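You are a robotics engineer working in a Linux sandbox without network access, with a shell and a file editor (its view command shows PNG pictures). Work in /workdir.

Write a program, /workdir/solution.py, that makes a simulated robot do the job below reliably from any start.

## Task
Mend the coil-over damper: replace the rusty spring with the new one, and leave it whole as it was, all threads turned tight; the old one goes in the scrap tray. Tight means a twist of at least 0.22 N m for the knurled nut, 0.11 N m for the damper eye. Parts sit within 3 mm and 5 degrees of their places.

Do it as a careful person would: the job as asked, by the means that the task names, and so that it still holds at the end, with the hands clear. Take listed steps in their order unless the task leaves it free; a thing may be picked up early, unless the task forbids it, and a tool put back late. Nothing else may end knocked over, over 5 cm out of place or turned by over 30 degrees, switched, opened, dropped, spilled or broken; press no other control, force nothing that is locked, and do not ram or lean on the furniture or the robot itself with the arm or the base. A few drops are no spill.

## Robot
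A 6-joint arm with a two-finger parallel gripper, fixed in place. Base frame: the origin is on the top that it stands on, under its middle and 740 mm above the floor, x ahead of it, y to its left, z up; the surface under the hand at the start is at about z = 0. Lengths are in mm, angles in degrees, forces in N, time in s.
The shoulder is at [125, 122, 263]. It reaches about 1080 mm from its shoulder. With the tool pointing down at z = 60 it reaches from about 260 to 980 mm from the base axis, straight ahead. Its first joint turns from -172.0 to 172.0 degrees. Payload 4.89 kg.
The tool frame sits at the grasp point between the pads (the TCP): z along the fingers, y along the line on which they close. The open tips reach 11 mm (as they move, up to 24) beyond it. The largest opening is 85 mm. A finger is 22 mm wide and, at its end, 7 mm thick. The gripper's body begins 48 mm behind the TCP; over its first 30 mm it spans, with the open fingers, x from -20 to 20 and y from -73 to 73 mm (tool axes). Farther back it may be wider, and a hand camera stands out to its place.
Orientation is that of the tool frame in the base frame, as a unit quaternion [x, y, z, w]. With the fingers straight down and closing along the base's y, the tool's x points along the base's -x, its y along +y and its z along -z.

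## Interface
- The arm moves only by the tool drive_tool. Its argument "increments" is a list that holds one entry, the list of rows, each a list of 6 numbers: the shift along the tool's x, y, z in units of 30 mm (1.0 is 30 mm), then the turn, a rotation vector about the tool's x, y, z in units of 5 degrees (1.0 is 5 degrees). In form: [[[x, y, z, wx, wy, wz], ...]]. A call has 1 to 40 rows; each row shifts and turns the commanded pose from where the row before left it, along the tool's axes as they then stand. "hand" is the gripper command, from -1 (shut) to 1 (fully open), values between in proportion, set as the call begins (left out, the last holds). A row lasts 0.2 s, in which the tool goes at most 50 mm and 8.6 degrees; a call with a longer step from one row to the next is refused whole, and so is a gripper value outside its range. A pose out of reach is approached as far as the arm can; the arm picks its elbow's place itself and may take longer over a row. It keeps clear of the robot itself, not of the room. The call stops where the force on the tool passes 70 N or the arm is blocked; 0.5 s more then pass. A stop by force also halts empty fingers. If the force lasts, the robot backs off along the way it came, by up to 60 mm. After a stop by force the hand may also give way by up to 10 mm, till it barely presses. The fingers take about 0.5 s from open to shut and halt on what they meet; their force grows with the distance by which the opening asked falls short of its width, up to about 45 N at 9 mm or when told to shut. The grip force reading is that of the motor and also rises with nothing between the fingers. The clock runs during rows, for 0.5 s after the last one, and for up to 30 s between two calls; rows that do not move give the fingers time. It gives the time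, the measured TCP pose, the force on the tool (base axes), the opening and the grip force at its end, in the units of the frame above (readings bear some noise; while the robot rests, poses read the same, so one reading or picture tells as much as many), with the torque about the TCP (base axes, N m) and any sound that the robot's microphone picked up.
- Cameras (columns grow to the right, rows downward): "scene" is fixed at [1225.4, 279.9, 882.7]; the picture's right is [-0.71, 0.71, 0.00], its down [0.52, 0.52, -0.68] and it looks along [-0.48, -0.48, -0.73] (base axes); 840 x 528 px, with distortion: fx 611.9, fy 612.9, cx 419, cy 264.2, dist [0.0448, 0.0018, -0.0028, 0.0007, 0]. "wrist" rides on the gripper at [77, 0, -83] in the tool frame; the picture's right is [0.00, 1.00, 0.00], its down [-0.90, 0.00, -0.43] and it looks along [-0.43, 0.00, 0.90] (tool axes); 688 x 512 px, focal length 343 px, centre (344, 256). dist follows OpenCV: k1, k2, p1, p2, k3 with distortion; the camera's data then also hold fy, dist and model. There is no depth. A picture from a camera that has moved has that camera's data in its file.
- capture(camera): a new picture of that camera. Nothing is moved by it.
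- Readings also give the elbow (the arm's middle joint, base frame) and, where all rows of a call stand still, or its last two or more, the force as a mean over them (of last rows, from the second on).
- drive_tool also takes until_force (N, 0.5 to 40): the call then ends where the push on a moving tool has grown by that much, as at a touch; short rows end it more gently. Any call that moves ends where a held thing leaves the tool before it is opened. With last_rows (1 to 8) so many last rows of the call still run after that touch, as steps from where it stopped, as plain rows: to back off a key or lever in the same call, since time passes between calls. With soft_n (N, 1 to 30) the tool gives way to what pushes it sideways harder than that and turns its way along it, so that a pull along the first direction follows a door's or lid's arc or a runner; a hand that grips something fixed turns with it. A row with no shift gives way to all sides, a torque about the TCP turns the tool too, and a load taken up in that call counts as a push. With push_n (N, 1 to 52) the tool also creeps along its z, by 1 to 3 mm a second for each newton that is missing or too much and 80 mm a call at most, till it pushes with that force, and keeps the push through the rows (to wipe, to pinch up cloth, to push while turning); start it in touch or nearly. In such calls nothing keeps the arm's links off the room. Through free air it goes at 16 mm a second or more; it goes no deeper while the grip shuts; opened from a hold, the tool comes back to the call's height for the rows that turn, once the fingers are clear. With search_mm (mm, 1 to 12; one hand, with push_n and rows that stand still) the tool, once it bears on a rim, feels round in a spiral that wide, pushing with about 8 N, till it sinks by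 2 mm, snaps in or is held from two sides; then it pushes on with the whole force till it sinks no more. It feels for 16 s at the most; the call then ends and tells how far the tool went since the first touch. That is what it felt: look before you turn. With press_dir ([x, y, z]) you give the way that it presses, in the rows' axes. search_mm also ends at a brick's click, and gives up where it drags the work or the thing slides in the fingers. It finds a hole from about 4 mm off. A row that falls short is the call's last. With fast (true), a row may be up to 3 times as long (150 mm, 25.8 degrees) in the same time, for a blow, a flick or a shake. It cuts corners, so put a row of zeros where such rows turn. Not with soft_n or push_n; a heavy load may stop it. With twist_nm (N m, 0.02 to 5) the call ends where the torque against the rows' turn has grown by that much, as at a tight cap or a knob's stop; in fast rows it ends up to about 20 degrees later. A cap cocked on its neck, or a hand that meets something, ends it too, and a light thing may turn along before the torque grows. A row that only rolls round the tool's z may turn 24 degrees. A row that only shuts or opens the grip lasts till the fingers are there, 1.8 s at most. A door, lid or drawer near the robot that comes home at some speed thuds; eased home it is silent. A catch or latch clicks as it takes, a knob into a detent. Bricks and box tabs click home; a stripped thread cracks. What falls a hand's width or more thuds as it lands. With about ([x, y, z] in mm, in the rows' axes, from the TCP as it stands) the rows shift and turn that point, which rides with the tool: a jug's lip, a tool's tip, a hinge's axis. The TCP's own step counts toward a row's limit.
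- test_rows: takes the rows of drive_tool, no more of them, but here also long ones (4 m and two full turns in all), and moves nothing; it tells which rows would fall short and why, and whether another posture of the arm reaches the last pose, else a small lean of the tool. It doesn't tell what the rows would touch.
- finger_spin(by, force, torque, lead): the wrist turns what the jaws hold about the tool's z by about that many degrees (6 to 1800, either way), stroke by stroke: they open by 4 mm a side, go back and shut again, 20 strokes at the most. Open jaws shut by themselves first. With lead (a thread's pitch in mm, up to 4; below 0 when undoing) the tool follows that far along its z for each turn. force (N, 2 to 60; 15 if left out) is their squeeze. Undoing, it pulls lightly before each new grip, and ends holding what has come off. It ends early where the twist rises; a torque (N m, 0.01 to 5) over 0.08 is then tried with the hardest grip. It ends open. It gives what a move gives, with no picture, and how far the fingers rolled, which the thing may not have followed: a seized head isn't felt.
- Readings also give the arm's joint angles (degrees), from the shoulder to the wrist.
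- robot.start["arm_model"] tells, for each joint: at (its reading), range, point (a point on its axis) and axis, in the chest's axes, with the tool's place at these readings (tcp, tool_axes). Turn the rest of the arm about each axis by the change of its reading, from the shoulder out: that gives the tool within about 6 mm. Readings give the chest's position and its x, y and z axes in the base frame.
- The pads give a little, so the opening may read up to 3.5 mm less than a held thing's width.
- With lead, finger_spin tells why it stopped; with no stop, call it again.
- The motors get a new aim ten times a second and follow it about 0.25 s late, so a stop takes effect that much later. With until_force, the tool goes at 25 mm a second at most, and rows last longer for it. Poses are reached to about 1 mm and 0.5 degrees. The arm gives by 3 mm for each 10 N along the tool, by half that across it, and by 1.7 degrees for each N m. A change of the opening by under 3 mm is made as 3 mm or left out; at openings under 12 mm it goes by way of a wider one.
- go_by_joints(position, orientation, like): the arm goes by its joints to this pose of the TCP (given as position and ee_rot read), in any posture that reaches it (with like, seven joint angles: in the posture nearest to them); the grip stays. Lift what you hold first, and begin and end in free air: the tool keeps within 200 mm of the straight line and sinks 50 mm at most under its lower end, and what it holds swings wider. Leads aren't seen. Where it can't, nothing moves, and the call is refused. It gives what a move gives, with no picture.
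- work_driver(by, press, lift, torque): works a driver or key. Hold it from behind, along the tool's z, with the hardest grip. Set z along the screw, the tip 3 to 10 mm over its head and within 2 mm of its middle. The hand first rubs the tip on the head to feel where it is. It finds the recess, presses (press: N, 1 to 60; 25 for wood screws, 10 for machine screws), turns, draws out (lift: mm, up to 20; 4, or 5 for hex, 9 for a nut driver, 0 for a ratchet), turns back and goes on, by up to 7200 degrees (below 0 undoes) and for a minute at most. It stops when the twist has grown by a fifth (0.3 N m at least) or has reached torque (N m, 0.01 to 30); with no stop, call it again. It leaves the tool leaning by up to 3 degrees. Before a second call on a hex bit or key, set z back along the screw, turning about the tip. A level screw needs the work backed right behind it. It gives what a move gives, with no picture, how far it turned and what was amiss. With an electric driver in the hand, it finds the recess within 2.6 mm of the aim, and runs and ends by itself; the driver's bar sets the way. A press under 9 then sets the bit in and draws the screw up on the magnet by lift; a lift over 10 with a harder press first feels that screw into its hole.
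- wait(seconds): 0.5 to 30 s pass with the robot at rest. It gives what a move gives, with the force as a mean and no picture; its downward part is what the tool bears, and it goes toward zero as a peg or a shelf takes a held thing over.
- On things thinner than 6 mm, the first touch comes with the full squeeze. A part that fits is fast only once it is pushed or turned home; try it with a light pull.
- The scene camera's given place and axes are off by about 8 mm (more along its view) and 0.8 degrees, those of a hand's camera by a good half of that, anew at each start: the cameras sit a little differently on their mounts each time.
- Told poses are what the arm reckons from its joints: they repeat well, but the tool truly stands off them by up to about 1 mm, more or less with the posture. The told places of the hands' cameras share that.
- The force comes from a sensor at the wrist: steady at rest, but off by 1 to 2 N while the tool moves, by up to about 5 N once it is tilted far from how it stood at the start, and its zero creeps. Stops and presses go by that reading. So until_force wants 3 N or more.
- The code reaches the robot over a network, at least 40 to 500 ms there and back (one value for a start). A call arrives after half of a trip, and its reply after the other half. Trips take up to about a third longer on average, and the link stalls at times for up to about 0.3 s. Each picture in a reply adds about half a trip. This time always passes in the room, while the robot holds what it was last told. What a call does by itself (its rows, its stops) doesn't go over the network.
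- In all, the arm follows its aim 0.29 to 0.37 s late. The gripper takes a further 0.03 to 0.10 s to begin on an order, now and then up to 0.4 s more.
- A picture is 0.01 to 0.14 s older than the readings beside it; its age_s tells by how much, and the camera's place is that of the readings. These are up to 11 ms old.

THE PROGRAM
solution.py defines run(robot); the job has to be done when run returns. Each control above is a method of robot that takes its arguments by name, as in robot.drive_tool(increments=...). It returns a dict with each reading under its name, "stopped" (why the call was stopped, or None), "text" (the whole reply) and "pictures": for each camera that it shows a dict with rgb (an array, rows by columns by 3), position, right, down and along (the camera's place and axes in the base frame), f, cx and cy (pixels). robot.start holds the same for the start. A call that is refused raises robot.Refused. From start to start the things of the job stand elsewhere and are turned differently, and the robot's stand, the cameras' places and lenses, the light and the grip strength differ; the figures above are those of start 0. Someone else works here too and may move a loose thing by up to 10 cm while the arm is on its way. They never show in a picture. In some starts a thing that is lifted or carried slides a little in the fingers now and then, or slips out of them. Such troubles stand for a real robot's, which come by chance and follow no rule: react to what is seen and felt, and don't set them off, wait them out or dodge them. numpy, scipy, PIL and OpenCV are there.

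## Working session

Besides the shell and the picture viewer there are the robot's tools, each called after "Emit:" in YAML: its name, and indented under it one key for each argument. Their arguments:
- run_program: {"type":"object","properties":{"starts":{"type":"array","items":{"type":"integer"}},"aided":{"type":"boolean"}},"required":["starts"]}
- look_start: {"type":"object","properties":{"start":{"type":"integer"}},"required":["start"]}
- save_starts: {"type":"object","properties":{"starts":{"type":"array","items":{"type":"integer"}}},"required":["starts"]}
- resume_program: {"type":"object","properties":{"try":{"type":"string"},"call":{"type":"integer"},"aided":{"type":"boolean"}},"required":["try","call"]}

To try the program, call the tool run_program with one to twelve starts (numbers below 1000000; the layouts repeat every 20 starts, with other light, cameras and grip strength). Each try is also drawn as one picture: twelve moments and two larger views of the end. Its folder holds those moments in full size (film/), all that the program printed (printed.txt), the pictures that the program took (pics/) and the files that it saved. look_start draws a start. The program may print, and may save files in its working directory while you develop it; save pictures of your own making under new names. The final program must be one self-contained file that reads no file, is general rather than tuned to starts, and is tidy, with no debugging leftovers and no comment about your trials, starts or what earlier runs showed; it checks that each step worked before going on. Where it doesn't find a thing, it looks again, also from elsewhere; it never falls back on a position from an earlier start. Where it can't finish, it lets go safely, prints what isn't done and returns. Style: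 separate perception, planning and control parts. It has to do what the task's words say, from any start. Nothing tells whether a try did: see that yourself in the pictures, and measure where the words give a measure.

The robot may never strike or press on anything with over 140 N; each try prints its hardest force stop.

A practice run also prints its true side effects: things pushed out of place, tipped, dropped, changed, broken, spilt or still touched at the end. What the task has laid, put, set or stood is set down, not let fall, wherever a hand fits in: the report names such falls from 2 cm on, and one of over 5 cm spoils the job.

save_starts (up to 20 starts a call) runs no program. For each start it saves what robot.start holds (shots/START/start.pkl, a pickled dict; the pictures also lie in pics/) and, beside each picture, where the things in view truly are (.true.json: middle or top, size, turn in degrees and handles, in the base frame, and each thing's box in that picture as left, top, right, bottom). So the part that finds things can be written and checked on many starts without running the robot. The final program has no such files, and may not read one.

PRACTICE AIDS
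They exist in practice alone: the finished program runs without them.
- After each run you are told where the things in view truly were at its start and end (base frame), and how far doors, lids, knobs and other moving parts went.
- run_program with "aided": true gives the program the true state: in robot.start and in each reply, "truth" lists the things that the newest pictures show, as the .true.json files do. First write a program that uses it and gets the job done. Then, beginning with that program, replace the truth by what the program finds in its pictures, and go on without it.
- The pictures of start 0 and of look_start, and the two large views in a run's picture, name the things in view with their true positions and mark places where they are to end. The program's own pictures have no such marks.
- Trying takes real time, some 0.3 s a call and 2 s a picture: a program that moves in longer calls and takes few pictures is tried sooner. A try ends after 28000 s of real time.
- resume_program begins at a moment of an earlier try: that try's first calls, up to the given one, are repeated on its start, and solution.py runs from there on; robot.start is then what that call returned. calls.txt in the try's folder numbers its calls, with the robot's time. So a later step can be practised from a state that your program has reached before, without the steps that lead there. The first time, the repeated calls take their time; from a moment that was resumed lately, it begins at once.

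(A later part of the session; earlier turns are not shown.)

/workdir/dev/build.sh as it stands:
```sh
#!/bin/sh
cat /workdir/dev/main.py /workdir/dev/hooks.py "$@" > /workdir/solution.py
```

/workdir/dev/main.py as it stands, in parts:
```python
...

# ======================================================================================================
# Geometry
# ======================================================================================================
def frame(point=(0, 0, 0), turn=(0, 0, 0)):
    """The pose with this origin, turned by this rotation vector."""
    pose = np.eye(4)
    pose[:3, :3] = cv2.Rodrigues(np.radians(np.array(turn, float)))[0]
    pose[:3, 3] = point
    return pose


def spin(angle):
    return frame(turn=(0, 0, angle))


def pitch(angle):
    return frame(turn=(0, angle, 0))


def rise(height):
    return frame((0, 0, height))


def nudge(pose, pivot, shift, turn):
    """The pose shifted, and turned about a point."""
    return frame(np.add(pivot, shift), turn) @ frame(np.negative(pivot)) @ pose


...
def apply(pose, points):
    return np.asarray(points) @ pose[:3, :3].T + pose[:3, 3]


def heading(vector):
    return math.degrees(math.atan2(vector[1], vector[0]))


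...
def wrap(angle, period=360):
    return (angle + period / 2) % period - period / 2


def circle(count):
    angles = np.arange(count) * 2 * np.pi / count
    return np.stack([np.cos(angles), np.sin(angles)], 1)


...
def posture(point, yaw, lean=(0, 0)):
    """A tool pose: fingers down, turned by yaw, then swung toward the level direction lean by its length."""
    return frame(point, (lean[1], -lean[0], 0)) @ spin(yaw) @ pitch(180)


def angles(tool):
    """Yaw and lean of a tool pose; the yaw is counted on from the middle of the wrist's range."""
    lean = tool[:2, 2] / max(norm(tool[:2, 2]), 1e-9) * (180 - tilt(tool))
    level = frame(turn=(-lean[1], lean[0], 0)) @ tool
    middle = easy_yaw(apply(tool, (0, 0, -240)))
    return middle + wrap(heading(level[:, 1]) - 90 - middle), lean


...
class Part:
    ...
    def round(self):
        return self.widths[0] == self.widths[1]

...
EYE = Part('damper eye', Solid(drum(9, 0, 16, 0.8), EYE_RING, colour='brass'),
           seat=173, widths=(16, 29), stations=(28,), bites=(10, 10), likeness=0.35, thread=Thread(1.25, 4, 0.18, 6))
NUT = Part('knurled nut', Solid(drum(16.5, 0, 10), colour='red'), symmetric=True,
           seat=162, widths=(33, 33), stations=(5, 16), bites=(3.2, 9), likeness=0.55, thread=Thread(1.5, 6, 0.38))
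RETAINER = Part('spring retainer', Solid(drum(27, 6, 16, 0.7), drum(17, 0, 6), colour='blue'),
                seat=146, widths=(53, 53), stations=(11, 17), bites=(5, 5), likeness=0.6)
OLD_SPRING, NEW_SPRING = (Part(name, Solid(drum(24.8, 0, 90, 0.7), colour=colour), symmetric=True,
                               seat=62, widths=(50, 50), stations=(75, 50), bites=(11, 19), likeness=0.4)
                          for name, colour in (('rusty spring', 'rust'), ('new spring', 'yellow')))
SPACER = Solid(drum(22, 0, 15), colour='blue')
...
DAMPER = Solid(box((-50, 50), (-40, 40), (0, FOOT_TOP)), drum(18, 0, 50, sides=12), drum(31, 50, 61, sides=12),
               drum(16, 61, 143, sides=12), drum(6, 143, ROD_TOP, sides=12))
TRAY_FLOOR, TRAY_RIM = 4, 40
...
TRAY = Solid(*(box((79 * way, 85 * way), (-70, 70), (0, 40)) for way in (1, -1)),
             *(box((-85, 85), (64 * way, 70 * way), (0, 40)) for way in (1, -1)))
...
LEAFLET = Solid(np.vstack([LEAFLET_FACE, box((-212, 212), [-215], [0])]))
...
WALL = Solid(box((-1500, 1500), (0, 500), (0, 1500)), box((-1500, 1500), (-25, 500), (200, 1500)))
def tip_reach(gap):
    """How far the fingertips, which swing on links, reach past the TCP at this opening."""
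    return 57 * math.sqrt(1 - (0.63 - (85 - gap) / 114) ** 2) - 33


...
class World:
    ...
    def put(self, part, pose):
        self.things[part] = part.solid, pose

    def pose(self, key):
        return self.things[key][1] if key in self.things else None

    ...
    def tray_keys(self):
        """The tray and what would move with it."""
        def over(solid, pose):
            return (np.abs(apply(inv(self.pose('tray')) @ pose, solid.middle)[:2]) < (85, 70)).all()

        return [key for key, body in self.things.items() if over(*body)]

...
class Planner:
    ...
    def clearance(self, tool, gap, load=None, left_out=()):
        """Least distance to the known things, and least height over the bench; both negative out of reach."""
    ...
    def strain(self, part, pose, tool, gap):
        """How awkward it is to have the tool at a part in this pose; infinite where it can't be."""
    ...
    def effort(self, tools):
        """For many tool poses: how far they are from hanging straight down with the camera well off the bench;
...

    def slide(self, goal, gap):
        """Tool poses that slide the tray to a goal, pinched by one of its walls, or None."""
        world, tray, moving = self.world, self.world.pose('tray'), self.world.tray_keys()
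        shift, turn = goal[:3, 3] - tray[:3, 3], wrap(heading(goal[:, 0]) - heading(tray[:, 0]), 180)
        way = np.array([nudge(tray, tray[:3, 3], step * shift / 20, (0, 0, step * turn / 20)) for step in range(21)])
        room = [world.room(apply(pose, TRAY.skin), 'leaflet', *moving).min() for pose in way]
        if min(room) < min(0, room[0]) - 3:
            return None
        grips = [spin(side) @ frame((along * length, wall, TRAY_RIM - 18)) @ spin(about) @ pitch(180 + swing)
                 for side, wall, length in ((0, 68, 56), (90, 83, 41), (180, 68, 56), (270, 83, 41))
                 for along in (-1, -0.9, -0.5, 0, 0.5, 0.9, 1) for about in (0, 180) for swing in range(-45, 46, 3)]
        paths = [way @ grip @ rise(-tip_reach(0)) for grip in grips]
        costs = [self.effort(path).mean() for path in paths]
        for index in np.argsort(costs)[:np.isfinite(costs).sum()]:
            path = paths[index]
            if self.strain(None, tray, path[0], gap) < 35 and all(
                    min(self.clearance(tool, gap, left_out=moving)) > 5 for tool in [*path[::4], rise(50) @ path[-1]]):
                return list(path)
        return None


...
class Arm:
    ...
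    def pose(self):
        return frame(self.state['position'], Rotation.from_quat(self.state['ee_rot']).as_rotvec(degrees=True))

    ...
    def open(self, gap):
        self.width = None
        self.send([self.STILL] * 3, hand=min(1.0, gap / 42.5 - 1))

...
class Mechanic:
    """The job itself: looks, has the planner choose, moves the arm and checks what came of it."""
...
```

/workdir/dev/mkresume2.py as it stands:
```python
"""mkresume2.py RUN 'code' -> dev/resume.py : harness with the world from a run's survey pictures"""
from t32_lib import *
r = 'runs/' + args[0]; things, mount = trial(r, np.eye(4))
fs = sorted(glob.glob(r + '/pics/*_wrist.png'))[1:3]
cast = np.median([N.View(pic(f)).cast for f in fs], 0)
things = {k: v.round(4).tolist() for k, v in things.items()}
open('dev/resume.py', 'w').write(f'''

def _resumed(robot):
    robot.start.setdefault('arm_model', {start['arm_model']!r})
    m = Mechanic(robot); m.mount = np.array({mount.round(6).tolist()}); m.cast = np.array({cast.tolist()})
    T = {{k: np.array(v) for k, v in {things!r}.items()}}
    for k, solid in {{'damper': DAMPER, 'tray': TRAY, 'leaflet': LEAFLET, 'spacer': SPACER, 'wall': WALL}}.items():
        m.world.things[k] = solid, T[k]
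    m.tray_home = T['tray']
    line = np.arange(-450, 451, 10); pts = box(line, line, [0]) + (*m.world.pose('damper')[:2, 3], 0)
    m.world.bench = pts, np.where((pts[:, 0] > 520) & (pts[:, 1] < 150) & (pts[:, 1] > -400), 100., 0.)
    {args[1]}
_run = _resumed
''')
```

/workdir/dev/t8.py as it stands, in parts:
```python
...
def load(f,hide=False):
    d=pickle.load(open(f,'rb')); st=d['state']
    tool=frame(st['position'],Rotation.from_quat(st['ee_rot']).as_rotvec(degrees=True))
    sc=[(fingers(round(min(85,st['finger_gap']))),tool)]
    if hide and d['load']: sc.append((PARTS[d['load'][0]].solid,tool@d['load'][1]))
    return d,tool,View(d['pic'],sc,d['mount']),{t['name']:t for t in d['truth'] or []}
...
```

```bash
cd /workdir; sed -n 1400,1700p dev/main.py; cat dev/hooks.py
```

```text
        world, planner = self.world, self.planner
        lying = (goal for goal in world.bench_goals(part, part.lying, 150) if planner.can_stand_up(part, goal))
        for goals in map(list, (world.bench_goals(part, UPRIGHT, 130), lying)):
            if goals and planner.transfer(part, goals, ANY_SWING, self.arm.aim):
                self.take(part, goals, ANY_SWING)
                return self.set_down(goals)
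        self.draw_out(part)

    def draw_out(self, part):
        """Draw a part that is hemmed in into the open, with the fingertips resting on it."""
        arm, way = self.arm, self.planner.drag(part)
        if way is None or self.world.mounted(part):
            self.lose(part)
            raise Stuck(f'the {part.name} cannot be gripped where it is')
        tool, shift = way
        arm.open(3)
        self.travel(rise(25) @ tool)
        if arm.feel(rise(-9) @ tool, step=1.5):
            arm.lift(-1)
            arm.feel(frame(shift) @ arm.aim, force=12)
        self.world.put(part, frame(shift / 2) @ self.world.pose(part))
        arm.follow(self.planner.ladder(arm.aim)[1:3])
        arm.open(85)
        self.lose(part)

    def fetch(self, part, goals, swings):
        """Take a part for one of the goals, first rearranging it as often as that needs."""
        for _ in range(5):
            self.locate(part)
            if self.planner.transfer(part, goals, swings, self.arm.aim):
                return self.take(part, goals, swings)
            self.rearrange(part)
        raise Stuck(f'the {part.name} cannot be gripped as it has to be')

    def slide_tray(self, path, gap):
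        """Pinch the tray's wall at the first of these tool poses, follow the others and let go."""
        arm, world = self.arm, self.world
        arm.open(gap)
        self.travel(rise(35) @ path[0])
        if arm.feel(path[0]):
            self.planner.balked.append(path[0])
            raise Setback('the fingers did not get to the wall of the scrap tray')
        arm.grip(2)
        arm.follow([rise(0.7) @ tool for tool in path], still=1, until_force=20)
        for key in world.tray_keys():
            world.things[key] = world.things[key][0], arm.aim @ inv(rise(0.7) @ path[0]) @ world.pose(key)
        arm.open(gap)
        arm.follow(self.planner.ladder(arm.aim)[1:5])
        arm.open(85)

    # ---- threads

    def stroke_start(self, part, yaw, way):
        """The tool's yaw at which a part with this yaw is gripped for the longest stroke this way (+1, -1)."""
        end = self.arm.yaw_limits()[way < 0]
        return end if part.round else end + way * (way * (yaw - end) % 180)

    def regrip(self, part, foot, yaw, way):
        """Let go of a part on its thread, wind the wrist back and grip it again, square on the rod."""
        arm = self.arm
        grasp, width = part.grasp()
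        arm.open(max(part.widths) + 14)
        arm.tare()
        start = self.stroke_start(part, yaw, way)
        arm.roll(start - angles(arm.aim)[0])
        arm.fly(glide(arm.aim, frame((*self.world.pose('damper')[:2, 3], foot), (0, 0, start)) @ grasp, 5))
        arm.tare()
        arm.grip(width)
        return inv(grasp)

    def is_fast(self, extra=0.0):
        """Try with a light pull whether the held part is on its thread; it stays raised if it is not."""
        arm = self.arm
        height = arm.aim[2, 3] + extra
        arm.lift(extra + 2.5, still=3)
        if arm.pose[2, 3] - height > 1.5 and arm.lift_force > -3.5:
            return False
        arm.lift(-2.5)
        return True

    def unscrew(self, part):
        """Undo a part stroke by stroke till it is free; returns its pose in the tool frame."""
        arm, thread, pose = self.arm, part.thread, self.world.pose(part)
        foot, yaw = pose[2, 3], heading(pose[:, 0])
        for _ in range(int(2 * thread.turns) + 6):
            hold = self.regrip(part, foot, yaw, 1)
            angle = arm.yaw_limits()[1] - angles(arm.aim)[0]
            if not arm.roll(angle):
                raise Setback(f'the {part.name} does not turn')
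            lead = thread.pitch * angle / 360
            foot, yaw = min(foot + lead, max(foot, part.entry)), angles(arm.aim)[0]
            self.world.put(part, frame((*pose[:2, 3], foot), (0, 0, yaw)))
            if not self.is_fast(lead):
                return hold
        raise Setback(f'the {part.name} does not come off')

    def check_way_up(self):
        """The nut's ends look alike, but upside down it sinks past its thread. It is then parked to be turned over."""
        part, hold = self.load
        if part is NUT and self.foot() < part.entry - 3:
            self.load = part, hold @ part.flip
            self.arm.lift(ROD_TOP + 15 - self.foot())
            self.set_down(self.world.bench_goals(part, [turn @ part.flip for turn in UPRIGHT], 150))
            raise Setback(f'the {part.name} finds no thread this way up')

    def start_thread(self, part):
        """Turn the held part, which rests on its thread, about the rod till it is fast; returns the angle."""
        arm, axis = self.arm, frame(self.world.pose('damper')[:3, 3])
        angle = angles(arm.aim)[0] - arm.yaw_limits()[0]
        arm.bear(2.5)
        self.check_way_up()
        turns = np.linspace(0, angle, math.ceil(angle / 8) + 1)[1:]
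        arm.follow([axis @ rise(-part.thread.pitch * turn / 360) @ spin(-turn) @ inv(axis) @ arm.aim for turn in turns],
                   twist_nm=part.thread.torque)
        arm.bear(0)
        if not self.is_fast():
            raise Setback(f'the thread of the {part.name} did not take')
        return angle

    def screw_home(self, part, left):
        """Turn a part that is on its thread, with about this angle left, till it is tight."""
        arm, thread, snug = self.arm, part.thread, False
        for _ in range(int(2 * thread.turns) + 6):
            hold = self.regrip(part, part.seat + thread.pitch * max(0, left) / 360, angles(arm.aim)[0], -1)
            self.load = part, hold
            start, end = angles(arm.aim)[0], arm.yaw_limits()[0]
            quick = np.clip(left - 55, 0, start - end)
            arm.lift(-thread.pitch * np.clip(left, 0, start - end) / 360)
            guard = {'twist_nm': thread.torque / 2}
            if snug or not (arm.roll(-quick, **guard) and arm.roll(end - angles(arm.aim)[0], 5, **guard)):
                while arm.twist < thread.torque and angles(arm.aim)[0] > end + 2:
                    arm.roll(-1.2, still=1)
                if arm.twist >= thread.torque:
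                    return left - (start - angles(arm.aim)[0])
            left -= start - angles(arm.aim)[0]
            snug = left < 40 and arm.twist > 0.4 * thread.torque
        raise Setback(f'the {part.name} does not get tight')

    # ---- the steps of the job

    def remove(self, part):
        """Take a part off the damper and park it on the bench."""
        self.locate(part)
        if self.world.mounted(part):
            goals = self.world.bench_goals(part, UPRIGHT, 110)
            self.fetch(part, goals, [0])
            self.set_down(goals)

    def restore_tray(self):
        """If a fall has knocked the tray aside, slide it back, first clearing the rusty spring out of its way."""
        world, gap = self.world, 30
        for _ in range(4):
            self.fallen = self.fallen and not self.tray_is_home()
            if not self.fallen:
                return
            if OLD_SPRING in world.things and not world.mounted(OLD_SPRING):
                self.lose(OLD_SPRING)
            self.locate(OLD_SPRING)
            path = self.planner.slide(self.tray_home, gap)
            if path:
                self.slide_tray(path, gap)
            elif world.mounted(OLD_SPRING) or world.in_tray(OLD_SPRING, world.pose(OLD_SPRING)):
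                break
            else:
                self.rearrange(OLD_SPRING)
        raise Stuck('the scrap tray cannot be brought back to its place')

    def scrap(self, part):
        """Set a part down in the scrap tray."""
        world = self.world
        with contextlib.suppress(Stuck):
            self.restore_tray()
        self.locate(part)
        try:
            self.fetch(part, world.tray_goals(part), ANY_SWING)
        except Stuck:
            self.locate(part)
            if not world.in_tray(part, world.pose(part)):
                raise
            return self.flaws.append(f'the {part.name} fell into the tray and cannot be gripped to set it down')
        for _ in range(4):
            goal = self.choose(world.tray_goals(part))
            self.carry(goal, TRAY_RIM + 12)
            if not self.track_tray([self.look()]):
                if self.lower(TRAY_FLOOR, 8):
                    break
                self.arm.lift(TRAY_RIM + 16 - self.foot())
        else:
            raise Setback(f'the {part.name} does not go into the tray')
        self.leave(goal)
        self.track_tray([self.look()])
        if not world.in_tray(part, world.pose(part)):
            raise Setback(f'the {part.name} is not in the tray')

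    def fit(self, part):
        """Put a part on the damper, and turn it tight if it has a thread."""
        arm, world, damper, thread = self.arm, self.world, self.world.pose('damper'), part.thread
        floor, lift = part.entry, ROD_TOP + 10 - part.entry
        goals = [damper @ rise(floor) @ turn for turn in (UPRIGHT if part.round else (spin(0), spin(180)))]
        self.fetch(part, goals, (0, -15, 15, -30, 30) if part is NEW_SPRING else [0])
        goal = self.choose(goals)
        if thread:
            self.travel(rise(lift + SAG) @ goal @ inv(self.load[1]))
            turn = self.stroke_start(part, heading(damper[:, 0]) - thread.slack, -1) - angles(arm.aim)[0]
            goal = goal @ spin(turn if part.round else 180 * round(turn / 180) - thread.slack)
        for _ in range(3):
            self.carry(goal, lift)
            if self.lower(floor, 2.8):
                break
            self.check_way_up()
            arm.search(3, 8)
            if self.foot() < floor + 2.8 or self.lower(floor, 2.8):
                break
            arm.lift(ROD_TOP + 10 - self.foot())
        else:
            raise Setback(f'the {part.name} does not go onto the damper')
        if thread:
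            self.screw_home(part, 360 * thread.turns - self.start_thread(part))
        self.release()
        pose, quality = settle([self.look()], part.solid, world.pose(part), world.bodies(part), (1, 1, 3, 0, 0, 5))
        world.put(part, pose)
        if quality < 0.3 or abs(pose[2, 3] - part.seat) > 3.5 or norm(pose[:2, 3] - damper[:2, 3]) > 3:
            self.lose(part)
            raise Setback(f'the {part.name} does not sit as it should')

    def fit_in_line(self, part):
        """Fit a part, and afresh if its thread has brought it home pointing another way than it did before."""
        for _ in range(3):
            self.fit(part)
            error = wrap(heading((inv(self.world.pose('damper')) @ self.world.pose(part))[:, 0]), 180)
            if abs(error) < 4:
                return
        self.flaws.append(f'the {part.name} is tight, but points {abs(error):.0f} degrees off its former direction')

    def recover(self):
        """After a setback: leave the hand empty and in free air, without letting anything fall."""
        arm = self.arm
        if self.load and arm.width:
            part, hold = self.load
            if part.thread and self.world.on_rod(arm.pose @ hold) and self.foot() < ROD_TOP and self.is_fast():
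                return self.release()
            return self.put_aside()
        if self.load:
            self.last_seen[self.load[0]] = arm.pose[:3, 3]
            self.world.things.pop(self.load[0], None)
            self.load, self.fallen = None, True
            arm.wait(4)     # a fallen part has to come to rest before it is looked for
        arm.open(min(85, arm.gap + 12))
        arm.follow(self.planner.ladder(arm.aim)[1:5])
        arm.open(85)

    def let_go(self):
        """As a last resort, lower the held part onto whatever is under it."""
        if self.load and self.arm.width:
            self.arm.feel(rise(-self.foot() - 10) @ self.arm.aim)
            self.release()

    def withdraw(self):
        point = self.arm.aim[:3, 3] * min(1, 620 / norm(self.arm.aim[:2, 3]))
        self.travel(posture((*point[:2], 400), easy_yaw(point)))

    def persist(self, step, *arguments):
        """Do a step, trying again after setbacks; True if it was done."""
        for attempt in range(10):
            try:
                if attempt:
                    self.recover()
                step(*arguments)
                return True
            except (Setback, self.robot.Refused) as error:
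                print(f'Setback: {error}.')
        return False


def run(robot):
    mechanic = Mechanic(robot)
    steps = [('find the damper, the new spring and the tray', mechanic.survey)]
    steps += [(f'take off the {part.name}', mechanic.remove, part) for part in (EYE, NUT, RETAINER)]
    steps += [('put the rusty spring in the scrap tray', mechanic.scrap, OLD_SPRING)]
    steps += [(f'fit the {part.name}', mechanic.fit, part) for part in (NEW_SPRING, RETAINER, NUT)]
    steps += [('fit the damper eye', mechanic.fit_in_line, EYE)]
    steps += [('see that the scrap tray is in its place', mechanic.restore_tray)]
    undone = [name for name, *_ in steps]
    for name, *step in steps:
        if mechanic.persist(*step):
            undone.remove(name)
            continue
        if not mechanic.persist(mechanic.recover):
            mechanic.let_go()
        # Once the rusty spring is off the damper, the damper can be made whole wherever that spring lies.
        if OLD_SPRING not in step or mechanic.world.mounted(OLD_SPRING):
            break
    mechanic.persist(mechanic.withdraw)
    remarks = [f'Not done: {name}.' for name in undone] + [f'Amiss: {flaw}.' for flaw in mechanic.flaws]
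    print('\n'.join(remarks) or 'The damper is mended and the rusty spring is scrapped.')


# ---- development hooks (never part of the final program)
import pickle as _pk, time as _tm, traceback as _tb
DROP = {}      # e.g. {('new spring', 1): (fraction of the travel, )}
class _Proxy:
    def __init__(s, robot):
        s.r = robot; s.Refused = robot.Refused; s.start = robot.start; s.n = 0; s.truth = {}; s.last = robot.start; s.pics = 0
    def note(s, r):
        s.n += 1
        for t in r.get('truth') or []:
            if 'centre' in t: s.truth[t['name']] = t
        if 'position' in r: s.last = r
        return r
    def drive_tool(s, **k):
        r = s.note(s.r.drive_tool(**k)); rows = k['increments'][0]
        o = {a: b for a, b in k.items() if a != 'increments'}
        ex = [x[:160] for x in r['text'].split('\n') if not x.startswith(('time_s','position','ee_rot','wrist_force','ft_torque','finger_gap','grasp_force','joint','elbow','chest','truth','mean force'))]
        tool = frame(r['position'], Rotation.from_quat(r['ee_rot']).as_rotvec(degrees=True)); y, l = angles(tool)
        _log(f"      #{s.n} t={r['time_s']} rows={len(rows)} {o} p={r['position']} yaw={y:.1f} lean={np.round(l,1).tolist()} F={r.get('mean force', r['wrist_force'])} T={r['ft_torque'][2]} Z={_M[0].arm.idle_twist:.3f} gap={r['finger_gap']} {ex if r['stopped'] or 'search_mm' in o or 'reach' in r['text'] else ''}")
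        return r
    def capture(s, **k):
        r = s.note(s.r.capture(**k)); s.pics += 1
        _pk.dump({'pic': r['pictures'][k['camera']], 'state': {a: b for a, b in s.last.items() if a not in ('pictures', 'truth')}, 'truth': r.get('truth'), 'mount': _M[0].mount, 'things': {getattr(a, 'name', a): b[1] for a, b in _M[0].world.things.items()}, 'load': _M[0].load and (_M[0].load[0].name, _M[0].load[1])}, open(f'v{s.pics:03d}.pkl', 'wb'))
        _log(f"      #{s.n} picture v{s.pics:03d}"); return r
    def wait(s, **k): return s.note(s.r.wait(**k))
_LOG = []; _M = []
def _log(x):
    if not _LOG: _LOG.append(open('log.txt', 'w'))
    _LOG[0].write(x + '\n'); _LOG[0].flush()
def _fmt(x):
    if isinstance(x, Part): return x.name
    if isinstance(x, Plan): return f'Plan(tool={_fmt(x.tool)} gap={x.gap})'
    if isinstance(x, np.ndarray) and x.shape == (4, 4):
        if tilt(x) > 115: y, l = angles(x); return f'<{np.round(x[:3,3],1).tolist()} yaw {y:.0f} lean {np.round(l).tolist()}>'
        return f'<{np.round(x[:3,3],1).tolist()} head {heading(x[:,0]):.1f} tilt {tilt(x):.1f}>'
    if isinstance(x, tuple): return '(' + ', '.join(map(_fmt, x)) + ')'
    if isinstance(x, (float, np.floating)): return f'{x:.2f}'
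    if isinstance(x, np.ndarray): return str(np.round(x, 1).tolist())[:80]
    return type(x).__name__ if isinstance(x, (list, Solid, View)) or callable(x) else str(x)[:80]
def _truth(part):
    m = _M[0]; t = m.robot.truth.get(part.name)
    pose = m.arm.pose @ m.load[1] if m.load and m.load[0] is part else m.world.pose(part)
    if t is None or pose is None: return ''
    return f" TRUE {t['centre']} yaw {t['yaw']} tilt {t.get('tilt')} err {np.round(apply(pose, part.solid.middle) - t['centre'], 1).tolist()}"
def _wrap(owner, name):
    f = owner[name] if isinstance(owner, dict) else getattr(owner, name)
    def g(*a, **k):
        t0 = _tm.process_time(); args = a if isinstance(owner, dict) else a[1:]
        top = name in ('restore_tray', 'slide_tray', 'survey', 'remove', 'scrap', 'fit', 'recover', 'rearrange', 'unscrew', 'inspect', 'draw_out')
        if top: _log(f"== {name} {_fmt(args)} at call {_M[0].robot.n}")
        try: r = f(*a, **k)
        except Setback as e: _log(f'  !! {name}: {e}'); raise
        part = next((x for x in args if isinstance(x, Part)), _M[0].load[0] if _M[0].load else None)
        _log(f"  {name}({part.name if part else ''}) -> {_fmt(r)} [{_tm.process_time()-t0:.1f}s]" + (_truth(part) if part and owner is Mechanic else '') + (f' foot {_M[0].foot():.1f}' if name == 'lower' else ''))
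        return r
    if isinstance(owner, dict): owner[name] = g
    else: setattr(owner, name, g)
for _n in 'restore_tray slide_tray tray_is_home survey remove scrap fit recover rearrange unscrew inspect recheck carry lower start_thread screw_home track_tray draw_out take check_hold put_aside choose'.split(): _wrap(Mechanic, _n)
_wrap(Planner, 'transfer'); _wrap(Planner, 'drag'); _wrap(Planner, 'slide')
for _n in 'find_damper calibrate find_leaflet find_tray find_body measure_hold settle'.split(): _wrap(globals(), _n)
_init = Mechanic.__init__
def _init2(s, robot): _M.append(s); _init(s, robot)
Mechanic.__init__ = _init2
_run = run
def run(robot):
    try: _run(_Proxy(robot))
    except Exception: _log(_tb.format_exc()); print(_tb.format_exc()[-900:])
```

```bash
cd /workdir; ls runs/024_start75 | head -20; ls runs/024_start75/pics | head; tail -5 runs/024_start75/calls.txt; cat runs/024_start75/printed.txt | head -40; cat dev/t32_lib.py
```

```text
calls.txt
film
film.png
log.txt
pics
printed.txt
solution.py
v001.pkl
v002.pkl
v003.pkl
v004.pkl
v005.pkl
v006.pkl
v007.pkl
v008.pkl
v009.pkl
v010.pkl
v011.pkl
v012.pkl
v013.pkl
000_scene.json
000_scene.png
000_wrist.json
000_wrist.png
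001_scene.json
001_scene.png
003_wrist.json
003_wrist.png
006_wrist.json
006_wrist.png
581 1141.7 s drive_tool
582 1143.3 s drive_tool
583 1144.9 s drive_tool
584 1145.1 s capture
585 1150.2 s drive_tool
Setback: the part slipped out of the fingers.
Setback: the new spring cannot be gripped as it has to be.
Setback: the part slipped out of the fingers.
Setback: the part slipped out of the fingers.
Setback: the spring retainer is not where it was.
The damper is mended and the rusty spring is scrapped.
"""The real survey() on saved pictures, with an added error in the hand camera's mount."""
import sys, glob, types, pickle, time
sys.path.insert(0, 'dev')
sys.argv, args = sys.argv[:1], sys.argv[1:]
from t29 import *
import main_v12
start = pickle.load(open(sorted(glob.glob('shots/*/start.pkl'))[0], 'rb'))
class Out(Exception): pass
def trial(r, error, M=N):
    fs = sorted(glob.glob(r + '/pics/*_wrist.png'))[1:]
    nfar = next(i for i, f in enumerate(fs) if pic(f)['position'][2] < 480)
    far, near = fs[:nfar], fs[nfar:nfar + 6]
    m = M.Mechanic(types.SimpleNamespace(start=start)); count = [0, 0]
    def look_from(tool):
        if tool[2, 3] > 400: f = far[min(count[0], nfar - 1)]; count[0] += 1
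        else: f = near[count[1]]; count[1] += 1
        p = pic(f); c = np.eye(4); c[:3] = np.transpose([p[key] for key in ('right', 'down', 'along', 'position')])
        c = c @ error
        for k, key in enumerate(('right', 'down', 'along', 'position')): p[key] = c[:3, k]
        return M.View(p, [(M.fingers(85), c @ inv(error) @ inv(CAM))], m.mount, m.cast)
    m.look_from, m.overview = look_from, lambda: M.View(pic(r + '/pics/001_scene.png'))
    m.locate = lambda part: None
    m.survey()
    return {str(getattr(k, 'name', k)): p for k, (s, p) in m.world.things.items()}, m.mount
```

```bash
cd /workdir; python3 dev/mkresume2.py 024_start75 "
    m.fallen = True
    for part in (NEW_SPRING, RETAINER, NUT, EYE): m.world.put(part, T['damper'] @ rise(part.seat))
    m.world.put(OLD_SPRING, T['tray'] @ rise(TRAY_FLOOR))
    m.arm.open(85)
    print(m.persist(m.restore_tray)); m.persist(m.withdraw)" && sh dev/build.sh dev/resume.py; tail -20 solution.py | cut -c1-200
```

```text
    try: _run(_Proxy(robot))
    except Exception: _log(_tb.format_exc()); print(_tb.format_exc()[-900:])


def _resumed(robot):
    robot.start.setdefault('arm_model', {'at': [-28.19, -4.04, 0.0, 90.72, 86.67, 89.98, -28.21], 'range': [[-170.0, 170.0], [-95.0, 112.0], [0.0, 0.0], [2.0, 164.0], [-66.0, 273.0], [-170.0, 170.0], 
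    m = Mechanic(robot); m.mount = np.array([[0.999974, 0.003123, -0.006496, -0.871652], [-0.003103, 0.999991, 0.002988, -0.796354], [0.006505, -0.002968, 0.999974, -4.148813], [0.0, 0.0, 0.0, 1.0]]);
    T = {k: np.array(v) for k, v in {'leaflet': [[0.9461, -0.3238, -0.0, 701.9513], [0.3238, 0.9461, -0.0, -315.8355], [0.0, 0.0, 1.0, 0.0], [0.0, 0.0, 0.0, 1.0]], 'damper': [[-1.0, -0.0067, 0.0, 809.
    for k, solid in {'damper': DAMPER, 'tray': TRAY, 'leaflet': LEAFLET, 'spacer': SPACER, 'wall': WALL}.items():
        m.world.things[k] = solid, T[k]
    m.tray_home = T['tray']
    line = np.arange(-450, 451, 10); pts = box(line, line, [0]) + (*m.world.pose('damper')[:2, 3], 0)
    m.world.bench = pts, np.where((pts[:, 0] > 520) & (pts[:, 1] < 150) & (pts[:, 1] > -400), 100., 0.)
    
    m.fallen = True
    for part in (NEW_SPRING, RETAINER, NUT, EYE): m.world.put(part, T['damper'] @ rise(part.seat))
    m.world.put(OLD_SPRING, T['tray'] @ rise(TRAY_FLOOR))
    m.arm.open(85)
    print(m.persist(m.restore_tray)); m.persist(m.withdraw)
_run = _resumed
```

Emit:
resume_program:
  try: "024_start75"
  call: 585

```text
start 75: the program ran to its end; ended at 1472 s after 149 calls; force stops 0; side effects: none; picture: runs/040_start75/film.png
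truly, at the start (base frame, mm): new spring middle [890.0, -174.0, 45.0], turned 108.0 degrees; spring retainer middle [810.0, -155.0, 154.0], turned 180.0 degrees; knurled nut middle [810.0, -155.0, 167.0], turned 180.0 degrees; damper eye middle [810.0, -155.0, 194.0], turned 180.0 degrees; rusty spring middle [810.0, -155.0, 107.0], turned 180.0 degrees; scrap tray top [1030.0, -155.0, 4.0], turned 180.0 degrees
truly, at the end (base frame, mm): new spring middle [810.0, -156.0, 107.0], turned 90.0 degrees; spring retainer middle [810.0, -155.0, 154.0], turned 23.0 degrees; knurled nut middle [810.0, -155.0, 167.0], turned -78.0 degrees; damper eye middle [810.0, -155.0, 194.0], turned -178.0 degrees; rusty spring middle [1043.0, -141.0, 49.0], turned 162.0 degrees; scrap tray top [1093.0, -137.0, 4.0], turned 176.0 degrees
Setback: the scrap tray cannot be brought back to its place.
Setback: the scrap tray cannot be brought back to its place.
Setback: the scrap tray cannot be brought back to its place.
Setback: the scrap tray cannot be brought back to its place.
Setback: the scrap tray cannot be brought back to its place.
Setback: the scrap tray cannot be brought back to its place.
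Setback: the scrap tray cannot be brought back to its place.
Setback: the scrap tray cannot be brought back to its place.
Setback: the scrap tray cannot be brought back to its place.
Setback: the scrap tray cannot be brought back to its place.
False
```

```bash
cd /workdir; cp dev/main_v13.py solution.py; md5sum solution.py dev/main.py; grep -v '^      #' runs/040_start75/log.txt | head -50 | cut -c1-220
```

```text
6e56fe9bb492e49643cbceedc4d0d301  solution.py
1f1cf12272b40ca9690adfceada53102  dev/main.py
== restore_tray () at call 1
  settle() -> (<[1093.6, -136.7, -0.0] head -3.5 tilt 0.0>, 0.97) [0.0s]
  find_tray() -> <[1093.6, -136.7, -0.0] head -3.5 tilt 0.0> [0.2s]
  tray_is_home() -> False [0.5s]
  settle() -> (<[1093.6, -137.6, -0.0] head -3.7 tilt 0.0>, 1.00) [0.0s]
  track_tray() -> False [0.0s]
  settle() -> (<[705.2, -321.5, 0.0] head 16.9 tilt 0.0>, 1.00) [0.0s]
== inspect (rusty spring, [1079.7, -145.7, 28.8]) at call 9
  settle() -> (<[1042.6, -140.6, 4.0] head 2.0 tilt 0.0>, 0.90) [0.0s]
  settle() -> (<[1012.1, -139.4, 28.8] head 87.2 tilt 90.0>, 0.27) [0.0s]
  find_body() -> (<[1042.6, -140.6, 4.0] head 2.0 tilt 0.0>, 0.90) [0.9s]
  settle() -> (<[1042.7, -140.3, 4.3] head 3.5 tilt 0.4>, 0.93) [0.0s]
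  inspect(rusty spring) -> True [1.2s]
  slide() -> None [0.9s]
  !! restore_tray: the scrap tray cannot be brought back to its place
== recover () at call 13
  recover() -> None [0.0s]
== restore_tray () at call 16
  settle() -> (<[1093.8, -136.7, -0.0] head -3.5 tilt 0.0>, 0.98) [0.0s]
  find_tray() -> <[1093.8, -136.7, -0.0] head -3.5 tilt 0.0> [0.2s]
  tray_is_home() -> False [0.4s]
  settle() -> (<[1093.7, -137.5, -0.0] head -3.7 tilt 0.0>, 1.00) [0.0s]
  track_tray() -> False [0.0s]
  settle() -> (<[705.2, -321.4, 0.0] head 16.8 tilt 0.0>, 1.00) [0.0s]
== inspect (rusty spring, [1052.0, -141.4, 49.0]) at call 24
  settle() -> (<[1042.5, -140.2, 4.0] head 3.9 tilt 0.0>, 0.98) [0.0s]
  settle() -> (<[1043.3, -163.3, 28.8] head -178.6 tilt 90.0>, 0.26) [0.0s]
  find_body() -> (<[1042.5, -140.2, 4.0] head 3.9 tilt 0.0>, 0.98) [0.9s]
  settle() -> (<[1042.3, -140.6, 4.1] head -1.6 tilt 0.4>, 0.98) [0.0s]
  inspect(rusty spring) -> True [1.2s]
  slide() -> None [1.0s]
  !! restore_tray: the scrap tray cannot be brought back to its place
== recover () at call 28
  recover() -> None [0.0s]
== restore_tray () at call 31
  settle() -> (<[1093.8, -136.8, -0.0] head -3.5 tilt 0.0>, 0.94) [0.0s]
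  find_tray() -> <[1093.8, -136.8, -0.0] head -3.5 tilt 0.0> [0.2s]
  tray_is_home() -> False [0.4s]
  settle() -> (<[1093.6, -137.4, -0.0] head -3.7 tilt 0.0>, 1.00) [0.0s]
  track_tray() -> False [0.0s]
  settle() -> (<[705.2, -321.1, 0.0] head 16.8 tilt 0.0>, 1.00) [0.0s]
== inspect (rusty spring, [1051.9, -141.0, 49.0]) at call 39
  settle() -> (<[1042.7, -140.3, 4.0] head 2.5 tilt 0.0>, 0.98) [0.0s]
  settle() -> (<[1041.1, -162.3, 28.8] head 178.9 tilt 90.0>, 0.17) [0.0s]
  find_body() -> (<[1042.7, -140.3, 4.0] head 2.5 tilt 0.0>, 0.98) [0.9s]
  settle() -> (<[1042.5, -140.7, 4.0] head -0.7 tilt 0.5>, 0.96) [0.0s]
  inspect(rusty spring) -> True [1.2s]
  slide() -> None [0.9s]
  !! restore_tray: the scrap tray cannot be brought back to its place
== recover () at call 43
```

View /workdir/runs/040_start75/film.png

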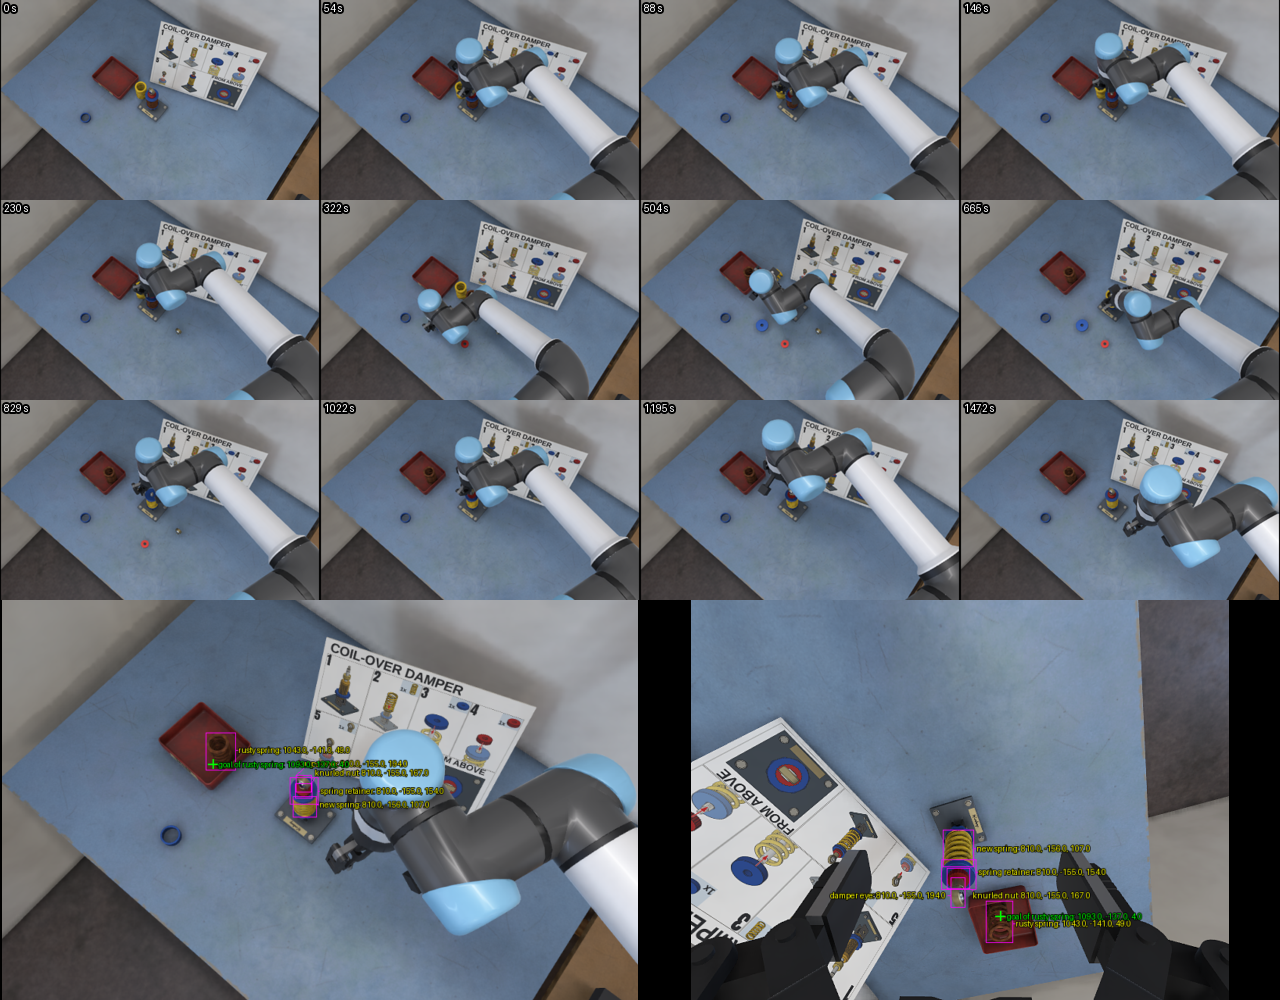

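```bash
cd /workdir; cat > dev/t41.py <<'EOF'
import sys, glob, pickle, types, time
sys.path.insert(0, 'dev')
from main import *
src = open('dev/resume.py').read()
T = {k: np.array(v) for k, v in eval(src.split('for k, v in ')[1].split('.items()}')[0]).items()}
start = pickle.load(open(sorted(glob.glob('shots/*/start.pkl'))[0], 'rb'))
m = Mechanic(types.SimpleNamespace(start=start)); w = m.world
for k, solid in {'damper': DAMPER, 'tray': TRAY, 'leaflet': LEAFLET, 'spacer': SPACER, 'wall': WALL}.items():
    w.things[k] = solid, T[k]
for part in (NEW_SPRING, RETAINER, NUT, EYE): w.put(part, T['damper'] @ rise(part.seat))
w.things['tray'] = TRAY, frame((1093.6, -136.7, 0), (0, 0, -3.5))
for spot in (None, -51, -25, 0, 25):
    if spot is not None: w.put(OLD_SPRING, w.pose('tray') @ frame((spot, 0, 4)))
    p = m.planner.slide(T['tray'], 30)
    print(spot, p and (p[0][:3, 3].round(), angles(p[0])))
EOF
python3 dev/t41.py
```

```text
None None
-51 None
-25 None
0 None
25 None
```

```bash
cd /workdir; cat dev/t40.py; grep -n "slipped\|== \|!!" runs/024_start75/log.txt | head -40 | cut -c1-200
```

```text
"""Slide plans for trays knocked aside at random."""
from t32_lib import *
solids = {'damper': DAMPER, 'tray': TRAY, 'leaflet': LEAFLET, 'spacer': SPACER, 'wall': WALL}
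rng = np.random.default_rng(1)
for s in map(int, args):
    things, mount = trial(runs[s], np.eye(4)); home = things['tray']
    out = (home[:3, 3] - things['damper'][:3, 3]) / 220; n = ok = 0; t = time.time(); leans = []
    while n < 14:
        w = World(); P = Planner(w, Kinematics(start))
        for k in solids: w.things[k] = solids[k], things[k]
        shift = apply(spin(rng.uniform(-60, 60)), out) * rng.uniform(35, 100)
        tray = nudge(home, home[:3, 3], shift, (0, 0, rng.uniform(-35, 35)))
        if w.room(apply(tray, TRAY.skin), 'tray').min() < 0: continue
        w.things['tray'] = TRAY, tray; n += 1; inside = n % 2
        if inside: w.put(OLD_SPRING, tray @ frame((rng.uniform(-30, 30), rng.uniform(-15, 15), 4)) @ [np.eye(4), OLD_SPRING.lying[int(rng.integers(48))]][n % 4 // 2])
        path = P.slide(home, 30)
        if path and P.route(posture((700, -100, 330), 0), rise(35) @ path[0], 30, None): ok += 1; leans.append(round(180 - tilt(path[0])))
        else: print('  no plan' if not path else '  no route', shift.round(), 'spring inside' * inside, round(norm(tray[:2, 3])))
    print(s, ok, 'of', n, 'leans', leans, f'{(time.time() - t) / n:.1f}s each', flush=True)
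1:== survey () at call 0
34:== remove (damper eye) at call 17
42:== unscrew (damper eye) at call 21
124:== remove (knurled nut) at call 88
132:== unscrew (knurled nut) at call 92
207:== remove (spring retainer) at call 152
247:== scrap (rusty spring) at call 171
297:== fit (new spring) at call 192
319:  !! carry: the part slipped out of the fingers
320:  !! fit: the part slipped out of the fingers
321:== recover () at call 202
326:== fit (new spring) at call 206
334:== inspect (new spring, [972.6, -200.2, 24.8]) at call 208
345:== rearrange (new spring) at call 212
348:== draw_out (new spring) at call 212
364:== inspect (new spring, [972.7, -196.5, 24.8]) at call 221
375:== rearrange (new spring) at call 225
378:== draw_out (new spring) at call 225
394:== inspect (new spring, [972.3, -196.9, 24.8]) at call 234
405:== rearrange (new spring) at call 238
408:== draw_out (new spring) at call 238
424:== inspect (new spring, [961.7, -197.7, 24.8]) at call 247
435:== rearrange (new spring) at call 251
438:== draw_out (new spring) at call 251
454:== inspect (new spring, [961.0, -197.3, 24.8]) at call 260
466:== rearrange (new spring) at call 265
469:== draw_out (new spring) at call 265
480:  !! fit: the new spring cannot be gripped as it has to be
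481:== recover () at call 272
486:== fit (new spring) at call 275
492:== inspect (new spring, [950.7, -189.0, 24.8]) at call 277
503:== rearrange (new spring) at call 281
583:== fit (spring retainer) at call 320
605:  !! carry: the part slipped out of the fingers
606:  !! fit: the part slipped out of the fingers
607:== recover () at call 330
612:== fit (spring retainer) at call 334
618:== inspect (spring retainer, [875.5, 25.6, 8.0]) at call 336
650:  !! carry: the part slipped out of the fingers
651:  !! fit: the part slipped out of the fingers
```

```bash
cd /workdir; cp dev/main.py dev/main_v14a.py; python3 - <<'EOF'
s = open('dev/main.py').read()
old = s[s.index("    def slide(self, goal, gap):"):s.index("# ======================================================================================================\n# Control")]
new = '''    def slide(self, goal):
        """Tool poses that slide the tray to a goal and the opening to come with, or None. The tray is pinched by
        one of its walls or, where that cannot be done, drawn along with the shut fingertips from inside."""
        world, tray, moving = self.world, self.world.pose('tray'), self.world.tray_keys()
        shift, turn = goal[:3, 3] - tray[:3, 3], wrap(heading(goal[:, 0]) - heading(tray[:, 0]), 180)
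        way = np.array([nudge(tray, tray[:3, 3], step * shift / 20, (0, 0, step * turn / 20)) for step in range(21)])
        room = [world.room(apply(pose, TRAY.skin), 'leaflet', *moving).min() for pose in way]
        if min(room) < min(0, room[0]) - 3:
            return None
        spots = [spin(side) @ frame((along * length, wall, TRAY_RIM - 18))
                 for side, wall, length in ((0, 68, 56), (90, 83, 41), (180, 68, 56), (270, 83, 41))
                 for along in (-1, -0.9, -0.5, 0, 0.5, 0.9, 1)]
        pinches = [spot @ spin(about) @ pitch(180 + swing)
                   for spot in spots for about in (0, 180) for swing in range(-45, 46, 3)]
        hooks = [spot @ posture((0, -inset, 6), yaw, size * lean)
                 for spot in spots if (tray @ spot)[:3, 1] @ shift > 0.7 * norm(shift)
                 for inset in (20, 28) for yaw in range(0, 360, 45) for size in (14, 21, 28, 35) for lean in circle(12)]
        for grips, gap in ((pinches, 30), (hooks, 0)):
            paths = [way @ grip @ rise(-tip_reach(0)) for grip in grips]
            costs = [self.effort(path).mean() for path in paths]
            for path in (paths[index] for index in np.argsort(costs)[:np.isfinite(costs).sum()]):
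                tools = [*path[::4], rise(50) @ path[-1]]
                if (self.strain(None, tray, path[0], gap) < 35
                        and all(min(self.clearance(tool, gap, left_out=moving)) > 5 for tool in tools)):
                    return list(path), gap
        return None


'''
s = s.replace(old, new)
open('dev/main.py', 'w').write(s)
EOF
sed -i 's/m.planner.slide(T\[.tray.\], 30)/m.planner.slide(T["tray"]); t1 = time.time()/; s/print(spot, p and (p\[0\]\[:3, 3\].round(), angles(p\[0\])))/print(spot, p and (p[1], p[0][0][:3, 3].round(), angles(p[0][0])))/' dev/t41.py; time python3 dev/t41.py
sed -i 's/path = P.slide(home, 30)/path, gap = P.slide(home) or (None, 0)/; s/rise(35) @ path\[0\], 30, None): ok += 1; leans.append(round(180 - tilt(path\[0\])))/rise(35) @ path[0], gap, None): ok += 1; leans.append((round(180 - tilt(path[0])), gap))/' dev/t40.py; head -20 dev/t29.py
```

```text
None None
-51 None
-25 None
0 None
25 None
"""The survey's perception on saved pictures, also under added casts and exposure."""
import sys, glob
sys.path.insert(0, 'dev')
import numpy as np
from t26 import pic
from t27 import runs
from main import *
import main as N, main_v11 as O
CAM = np.eye(4); CAM[:3] = np.transpose([[0, 1, 0], [-0.903, 0, -0.429], [-0.429, 0, 0.903], [77, 0, -83]])
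def view(M, f, gains, **k):
    p = pic(f); p['rgb'] = np.clip(p['rgb'] * gains, 0, 255).astype(np.uint8)
    if 'scene' in f: return M.View(p)
    c = np.eye(4); c[:3] = np.transpose([p[key] for key in ('right', 'down', 'along', 'position')])
    return M.View(p, [(M.fingers(85), c @ inv(CAM))], **k)
def survey(M, r, gains):
    fs = sorted(glob.glob(r + '/pics/*_wrist.png'))[1:]
    far = [f for f in fs[:5] if pic(f)['position'][2] > 480]
    over = view(M, r + '/pics/001_scene.png', gains); views = [view(M, f, gains) for f in far[:3]]
    if M.find_damper([over]) is None: out = 'scene MISS '
    else: out = 'scene ok   '
real	0m22.427s
user	0m22.541s
sys	0m0.080s
```

```bash
cd /workdir; cat >> dev/t41.py <<'EOF'
del w.things[OLD_SPRING]
P = m.planner; tray = w.pose('tray'); goal = T['tray']
shift, turn = goal[:3, 3] - tray[:3, 3], wrap(heading(goal[:, 0]) - heading(tray[:, 0]), 180)
way = np.array([nudge(tray, tray[:3, 3], step * shift / 20, (0, 0, step * turn / 20)) for step in range(21)])
print(shift, turn, [round(w.room(apply(pose, TRAY.skin), 'leaflet', *w.tray_keys()).min()) for pose in way][::4], T['spacer'][:3,3])
res = []
for inset in (12, 20, 28):
  for yaw in range(0, 360, 45):
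    for size in (0, 7, 14, 21, 28, 35, 42, 50):
      for lean in circle(12):
        g = spin(90) @ frame((0, 83, TRAY_RIM - 18)) @ posture((0, -inset, 6), yaw, size * lean) @ rise(-tip_reach(0))
        path = way @ g
        e = P.effort(path).mean()
        if np.isfinite(e):
            res.append((size, inset, yaw, round(heading(path[0][:3, 2])), round(e), P.clearance(path[0], 0)[0].round(1), round(min(P.clearance(t, 0, left_out=['tray'])[0] for t in path[::4])), [P.clearance(rise(l) @ path[0], 0)[0] > 3 for l in (25, 55, 85)]))
print(len(res))
for r in sorted(res, key=lambda r: -min(r[5], r[6]))[:25]: print(r)
print(sorted({r[0] for r in res}))
EOF
sed -i 's/^for spot in (None, -51, -25, 0, 25):/for spot in (0,):/' dev/t41.py; python3 dev/t41.py
```

```text
0 None
[-64.1396 -18.4448  -0.    ] 3.3109246139484867 [100, 100, 101, 100, 97, 85] [1009.5535   70.4489   -0.    ]
173
(14, 12, 225, -4, 17, np.float64(-1.0), -1, [np.True_, np.True_, False])
(14, 12, 315, -3, 20, np.float64(-1.0), -1, [np.True_, np.True_, False])
(42, 12, 135, 56, 59, np.float64(-1.7), 2, [np.True_, np.True_, np.True_])
(14, 12, 45, -3, 27, np.float64(-1.8), -1, [np.True_, np.True_, False])
(14, 12, 135, -4, 24, np.float64(-1.8), -1, [np.True_, np.True_, False])
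(50, 12, 45, -64, 73, np.float64(-2.1), 0, [np.True_, np.True_, np.True_])
(50, 12, 225, -64, 96, np.float64(-2.2), 0, [np.True_, np.True_, np.True_])
(14, 12, 0, -3, 24, np.float64(-2.4), -1, [np.True_, np.True_, False])
(14, 12, 180, -4, 21, np.float64(-2.4), -1, [np.True_, np.True_, False])
(14, 12, 90, -4, 28, np.float64(-2.7), -1, [np.True_, np.True_, False])
(50, 20, 45, -64, 73, np.float64(-2.4), -3, [np.True_, np.True_, np.True_])
(50, 20, 225, -64, 96, np.float64(-2.3), -3, [np.True_, np.True_, np.True_])
(42, 12, 315, 56, 69, np.float64(-1.7), -5, [np.True_, np.True_, np.True_])
(14, 12, 270, -4, 16, np.float64(-2.8), -6, [np.True_, np.True_, False])
(50, 28, 45, -64, 73, np.float64(1.8), -6, [np.True_, np.True_, np.True_])
(50, 28, 225, -64, 96, np.float64(2.0), -6, [np.True_, np.True_, np.True_])
(21, 28, 90, 27, 36, np.float64(1.4), -11, [np.True_, False, False])
(21, 28, 135, 26, 32, np.float64(1.4), -11, [np.True_, False, False])
(21, 28, 270, 26, 25, np.float64(1.4), -11, [np.True_, False, False])
(21, 28, 315, 27, 28, np.float64(1.4), -11, [np.True_, False, False])
(21, 12, 90, 27, 36, np.float64(-7.5), -12, [np.True_, np.True_, np.True_])
(21, 12, 135, 26, 32, np.float64(-7.5), -12, [np.True_, np.True_, np.True_])
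(21, 12, 315, 27, 28, np.float64(-7.5), -12, [np.True_, np.True_, np.True_])
(21, 20, 90, 27, 36, np.float64(-3.4), -12, [np.True_, np.True_, np.True_])
(21, 20, 135, 26, 32, np.float64(-3.4), -12, [np.True_, np.True_, np.True_])
[14, 21, 28, 35, 42, 50]
```

```bash
cd /workdir; python3 - <<'EOF'
s = open('dev/t41.py').read()
s = s[:s.index('for spot in')]
s += '''
for tp in ((1093.6, -136.7, -3.5), (1115, -195, -10), (1080, -155, 0), (1105, -155, 10), (1085, -120, 20)):
  w.things['tray'] = TRAY, frame((*tp[:2], 0), (0, 0, tp[2])); tray = w.pose('tray')
  for spot in (None, -51, 0):
    w.things.pop(OLD_SPRING, None)
    if spot is not None: w.put(OLD_SPRING, w.pose('tray') @ frame((spot, 0, 4)))
    out = []
    for share in (1, 0.6, 0.3):
        goal = frame(tray[:3, 3] + share * (T['tray'] - tray)[:3, 3], (0, 0, tp[2] * (1 - share)))
        p = m.planner.slide(goal)
        out.append(p and (p[1], p[0][0][:3, 3].round().tolist(), angles(p[0][0])[1].round().tolist()))
    print(tp, spot, out, flush=True)
'''
open('dev/t42.py', 'w').write(s)
EOF
python3 dev/t42.py
```

```text
(1093.6, -136.7, -3.5) None [None, None, None]
(1093.6, -136.7, -3.5) -51 [None, None, None]
(1093.6, -136.7, -3.5) 0 [None, None, None]
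(1115, -195, -10) None [None, None, None]
(1115, -195, -10) -51 [None, None, None]
(1115, -195, -10) 0 [None, None, None]
(1080, -155, 0) None [None, (0, [1015.0, -202.0, 49.0], [24.0, 14.0]), (0, [1015.0, -202.0, 49.0], [24.0, 14.0])]
(1080, -155, 0) -51 [None, None, None]
(1080, -155, 0) 0 [None, (0, [1015.0, -202.0, 49.0], [24.0, 14.0]), (0, [1015.0, -202.0, 49.0], [24.0, 14.0])]
(1105, -155, 10) None [None, None, None]
(1105, -155, 10) -51 [None, None, None]
(1105, -155, 10) 0 [None, None, None]
(1085, -120, 20) None [(30, [995.0, -115.0, 40.0], [13.0, -37.0]), (30, [995.0, -115.0, 40.0], [13.0, -37.0]), (30, [995.0, -115.0, 40.0], [13.0, -37.0])]
(1085, -120, 20) -51 [None, None, None]
(1085, -120, 20) 0 [(30, [995.0, -115.0, 40.0], [13.0, -37.0]), (30, [995.0, -115.0, 40.0], [13.0, -37.0]), (30, [995.0, -115.0, 40.0], [13.0, -37.0])]
```

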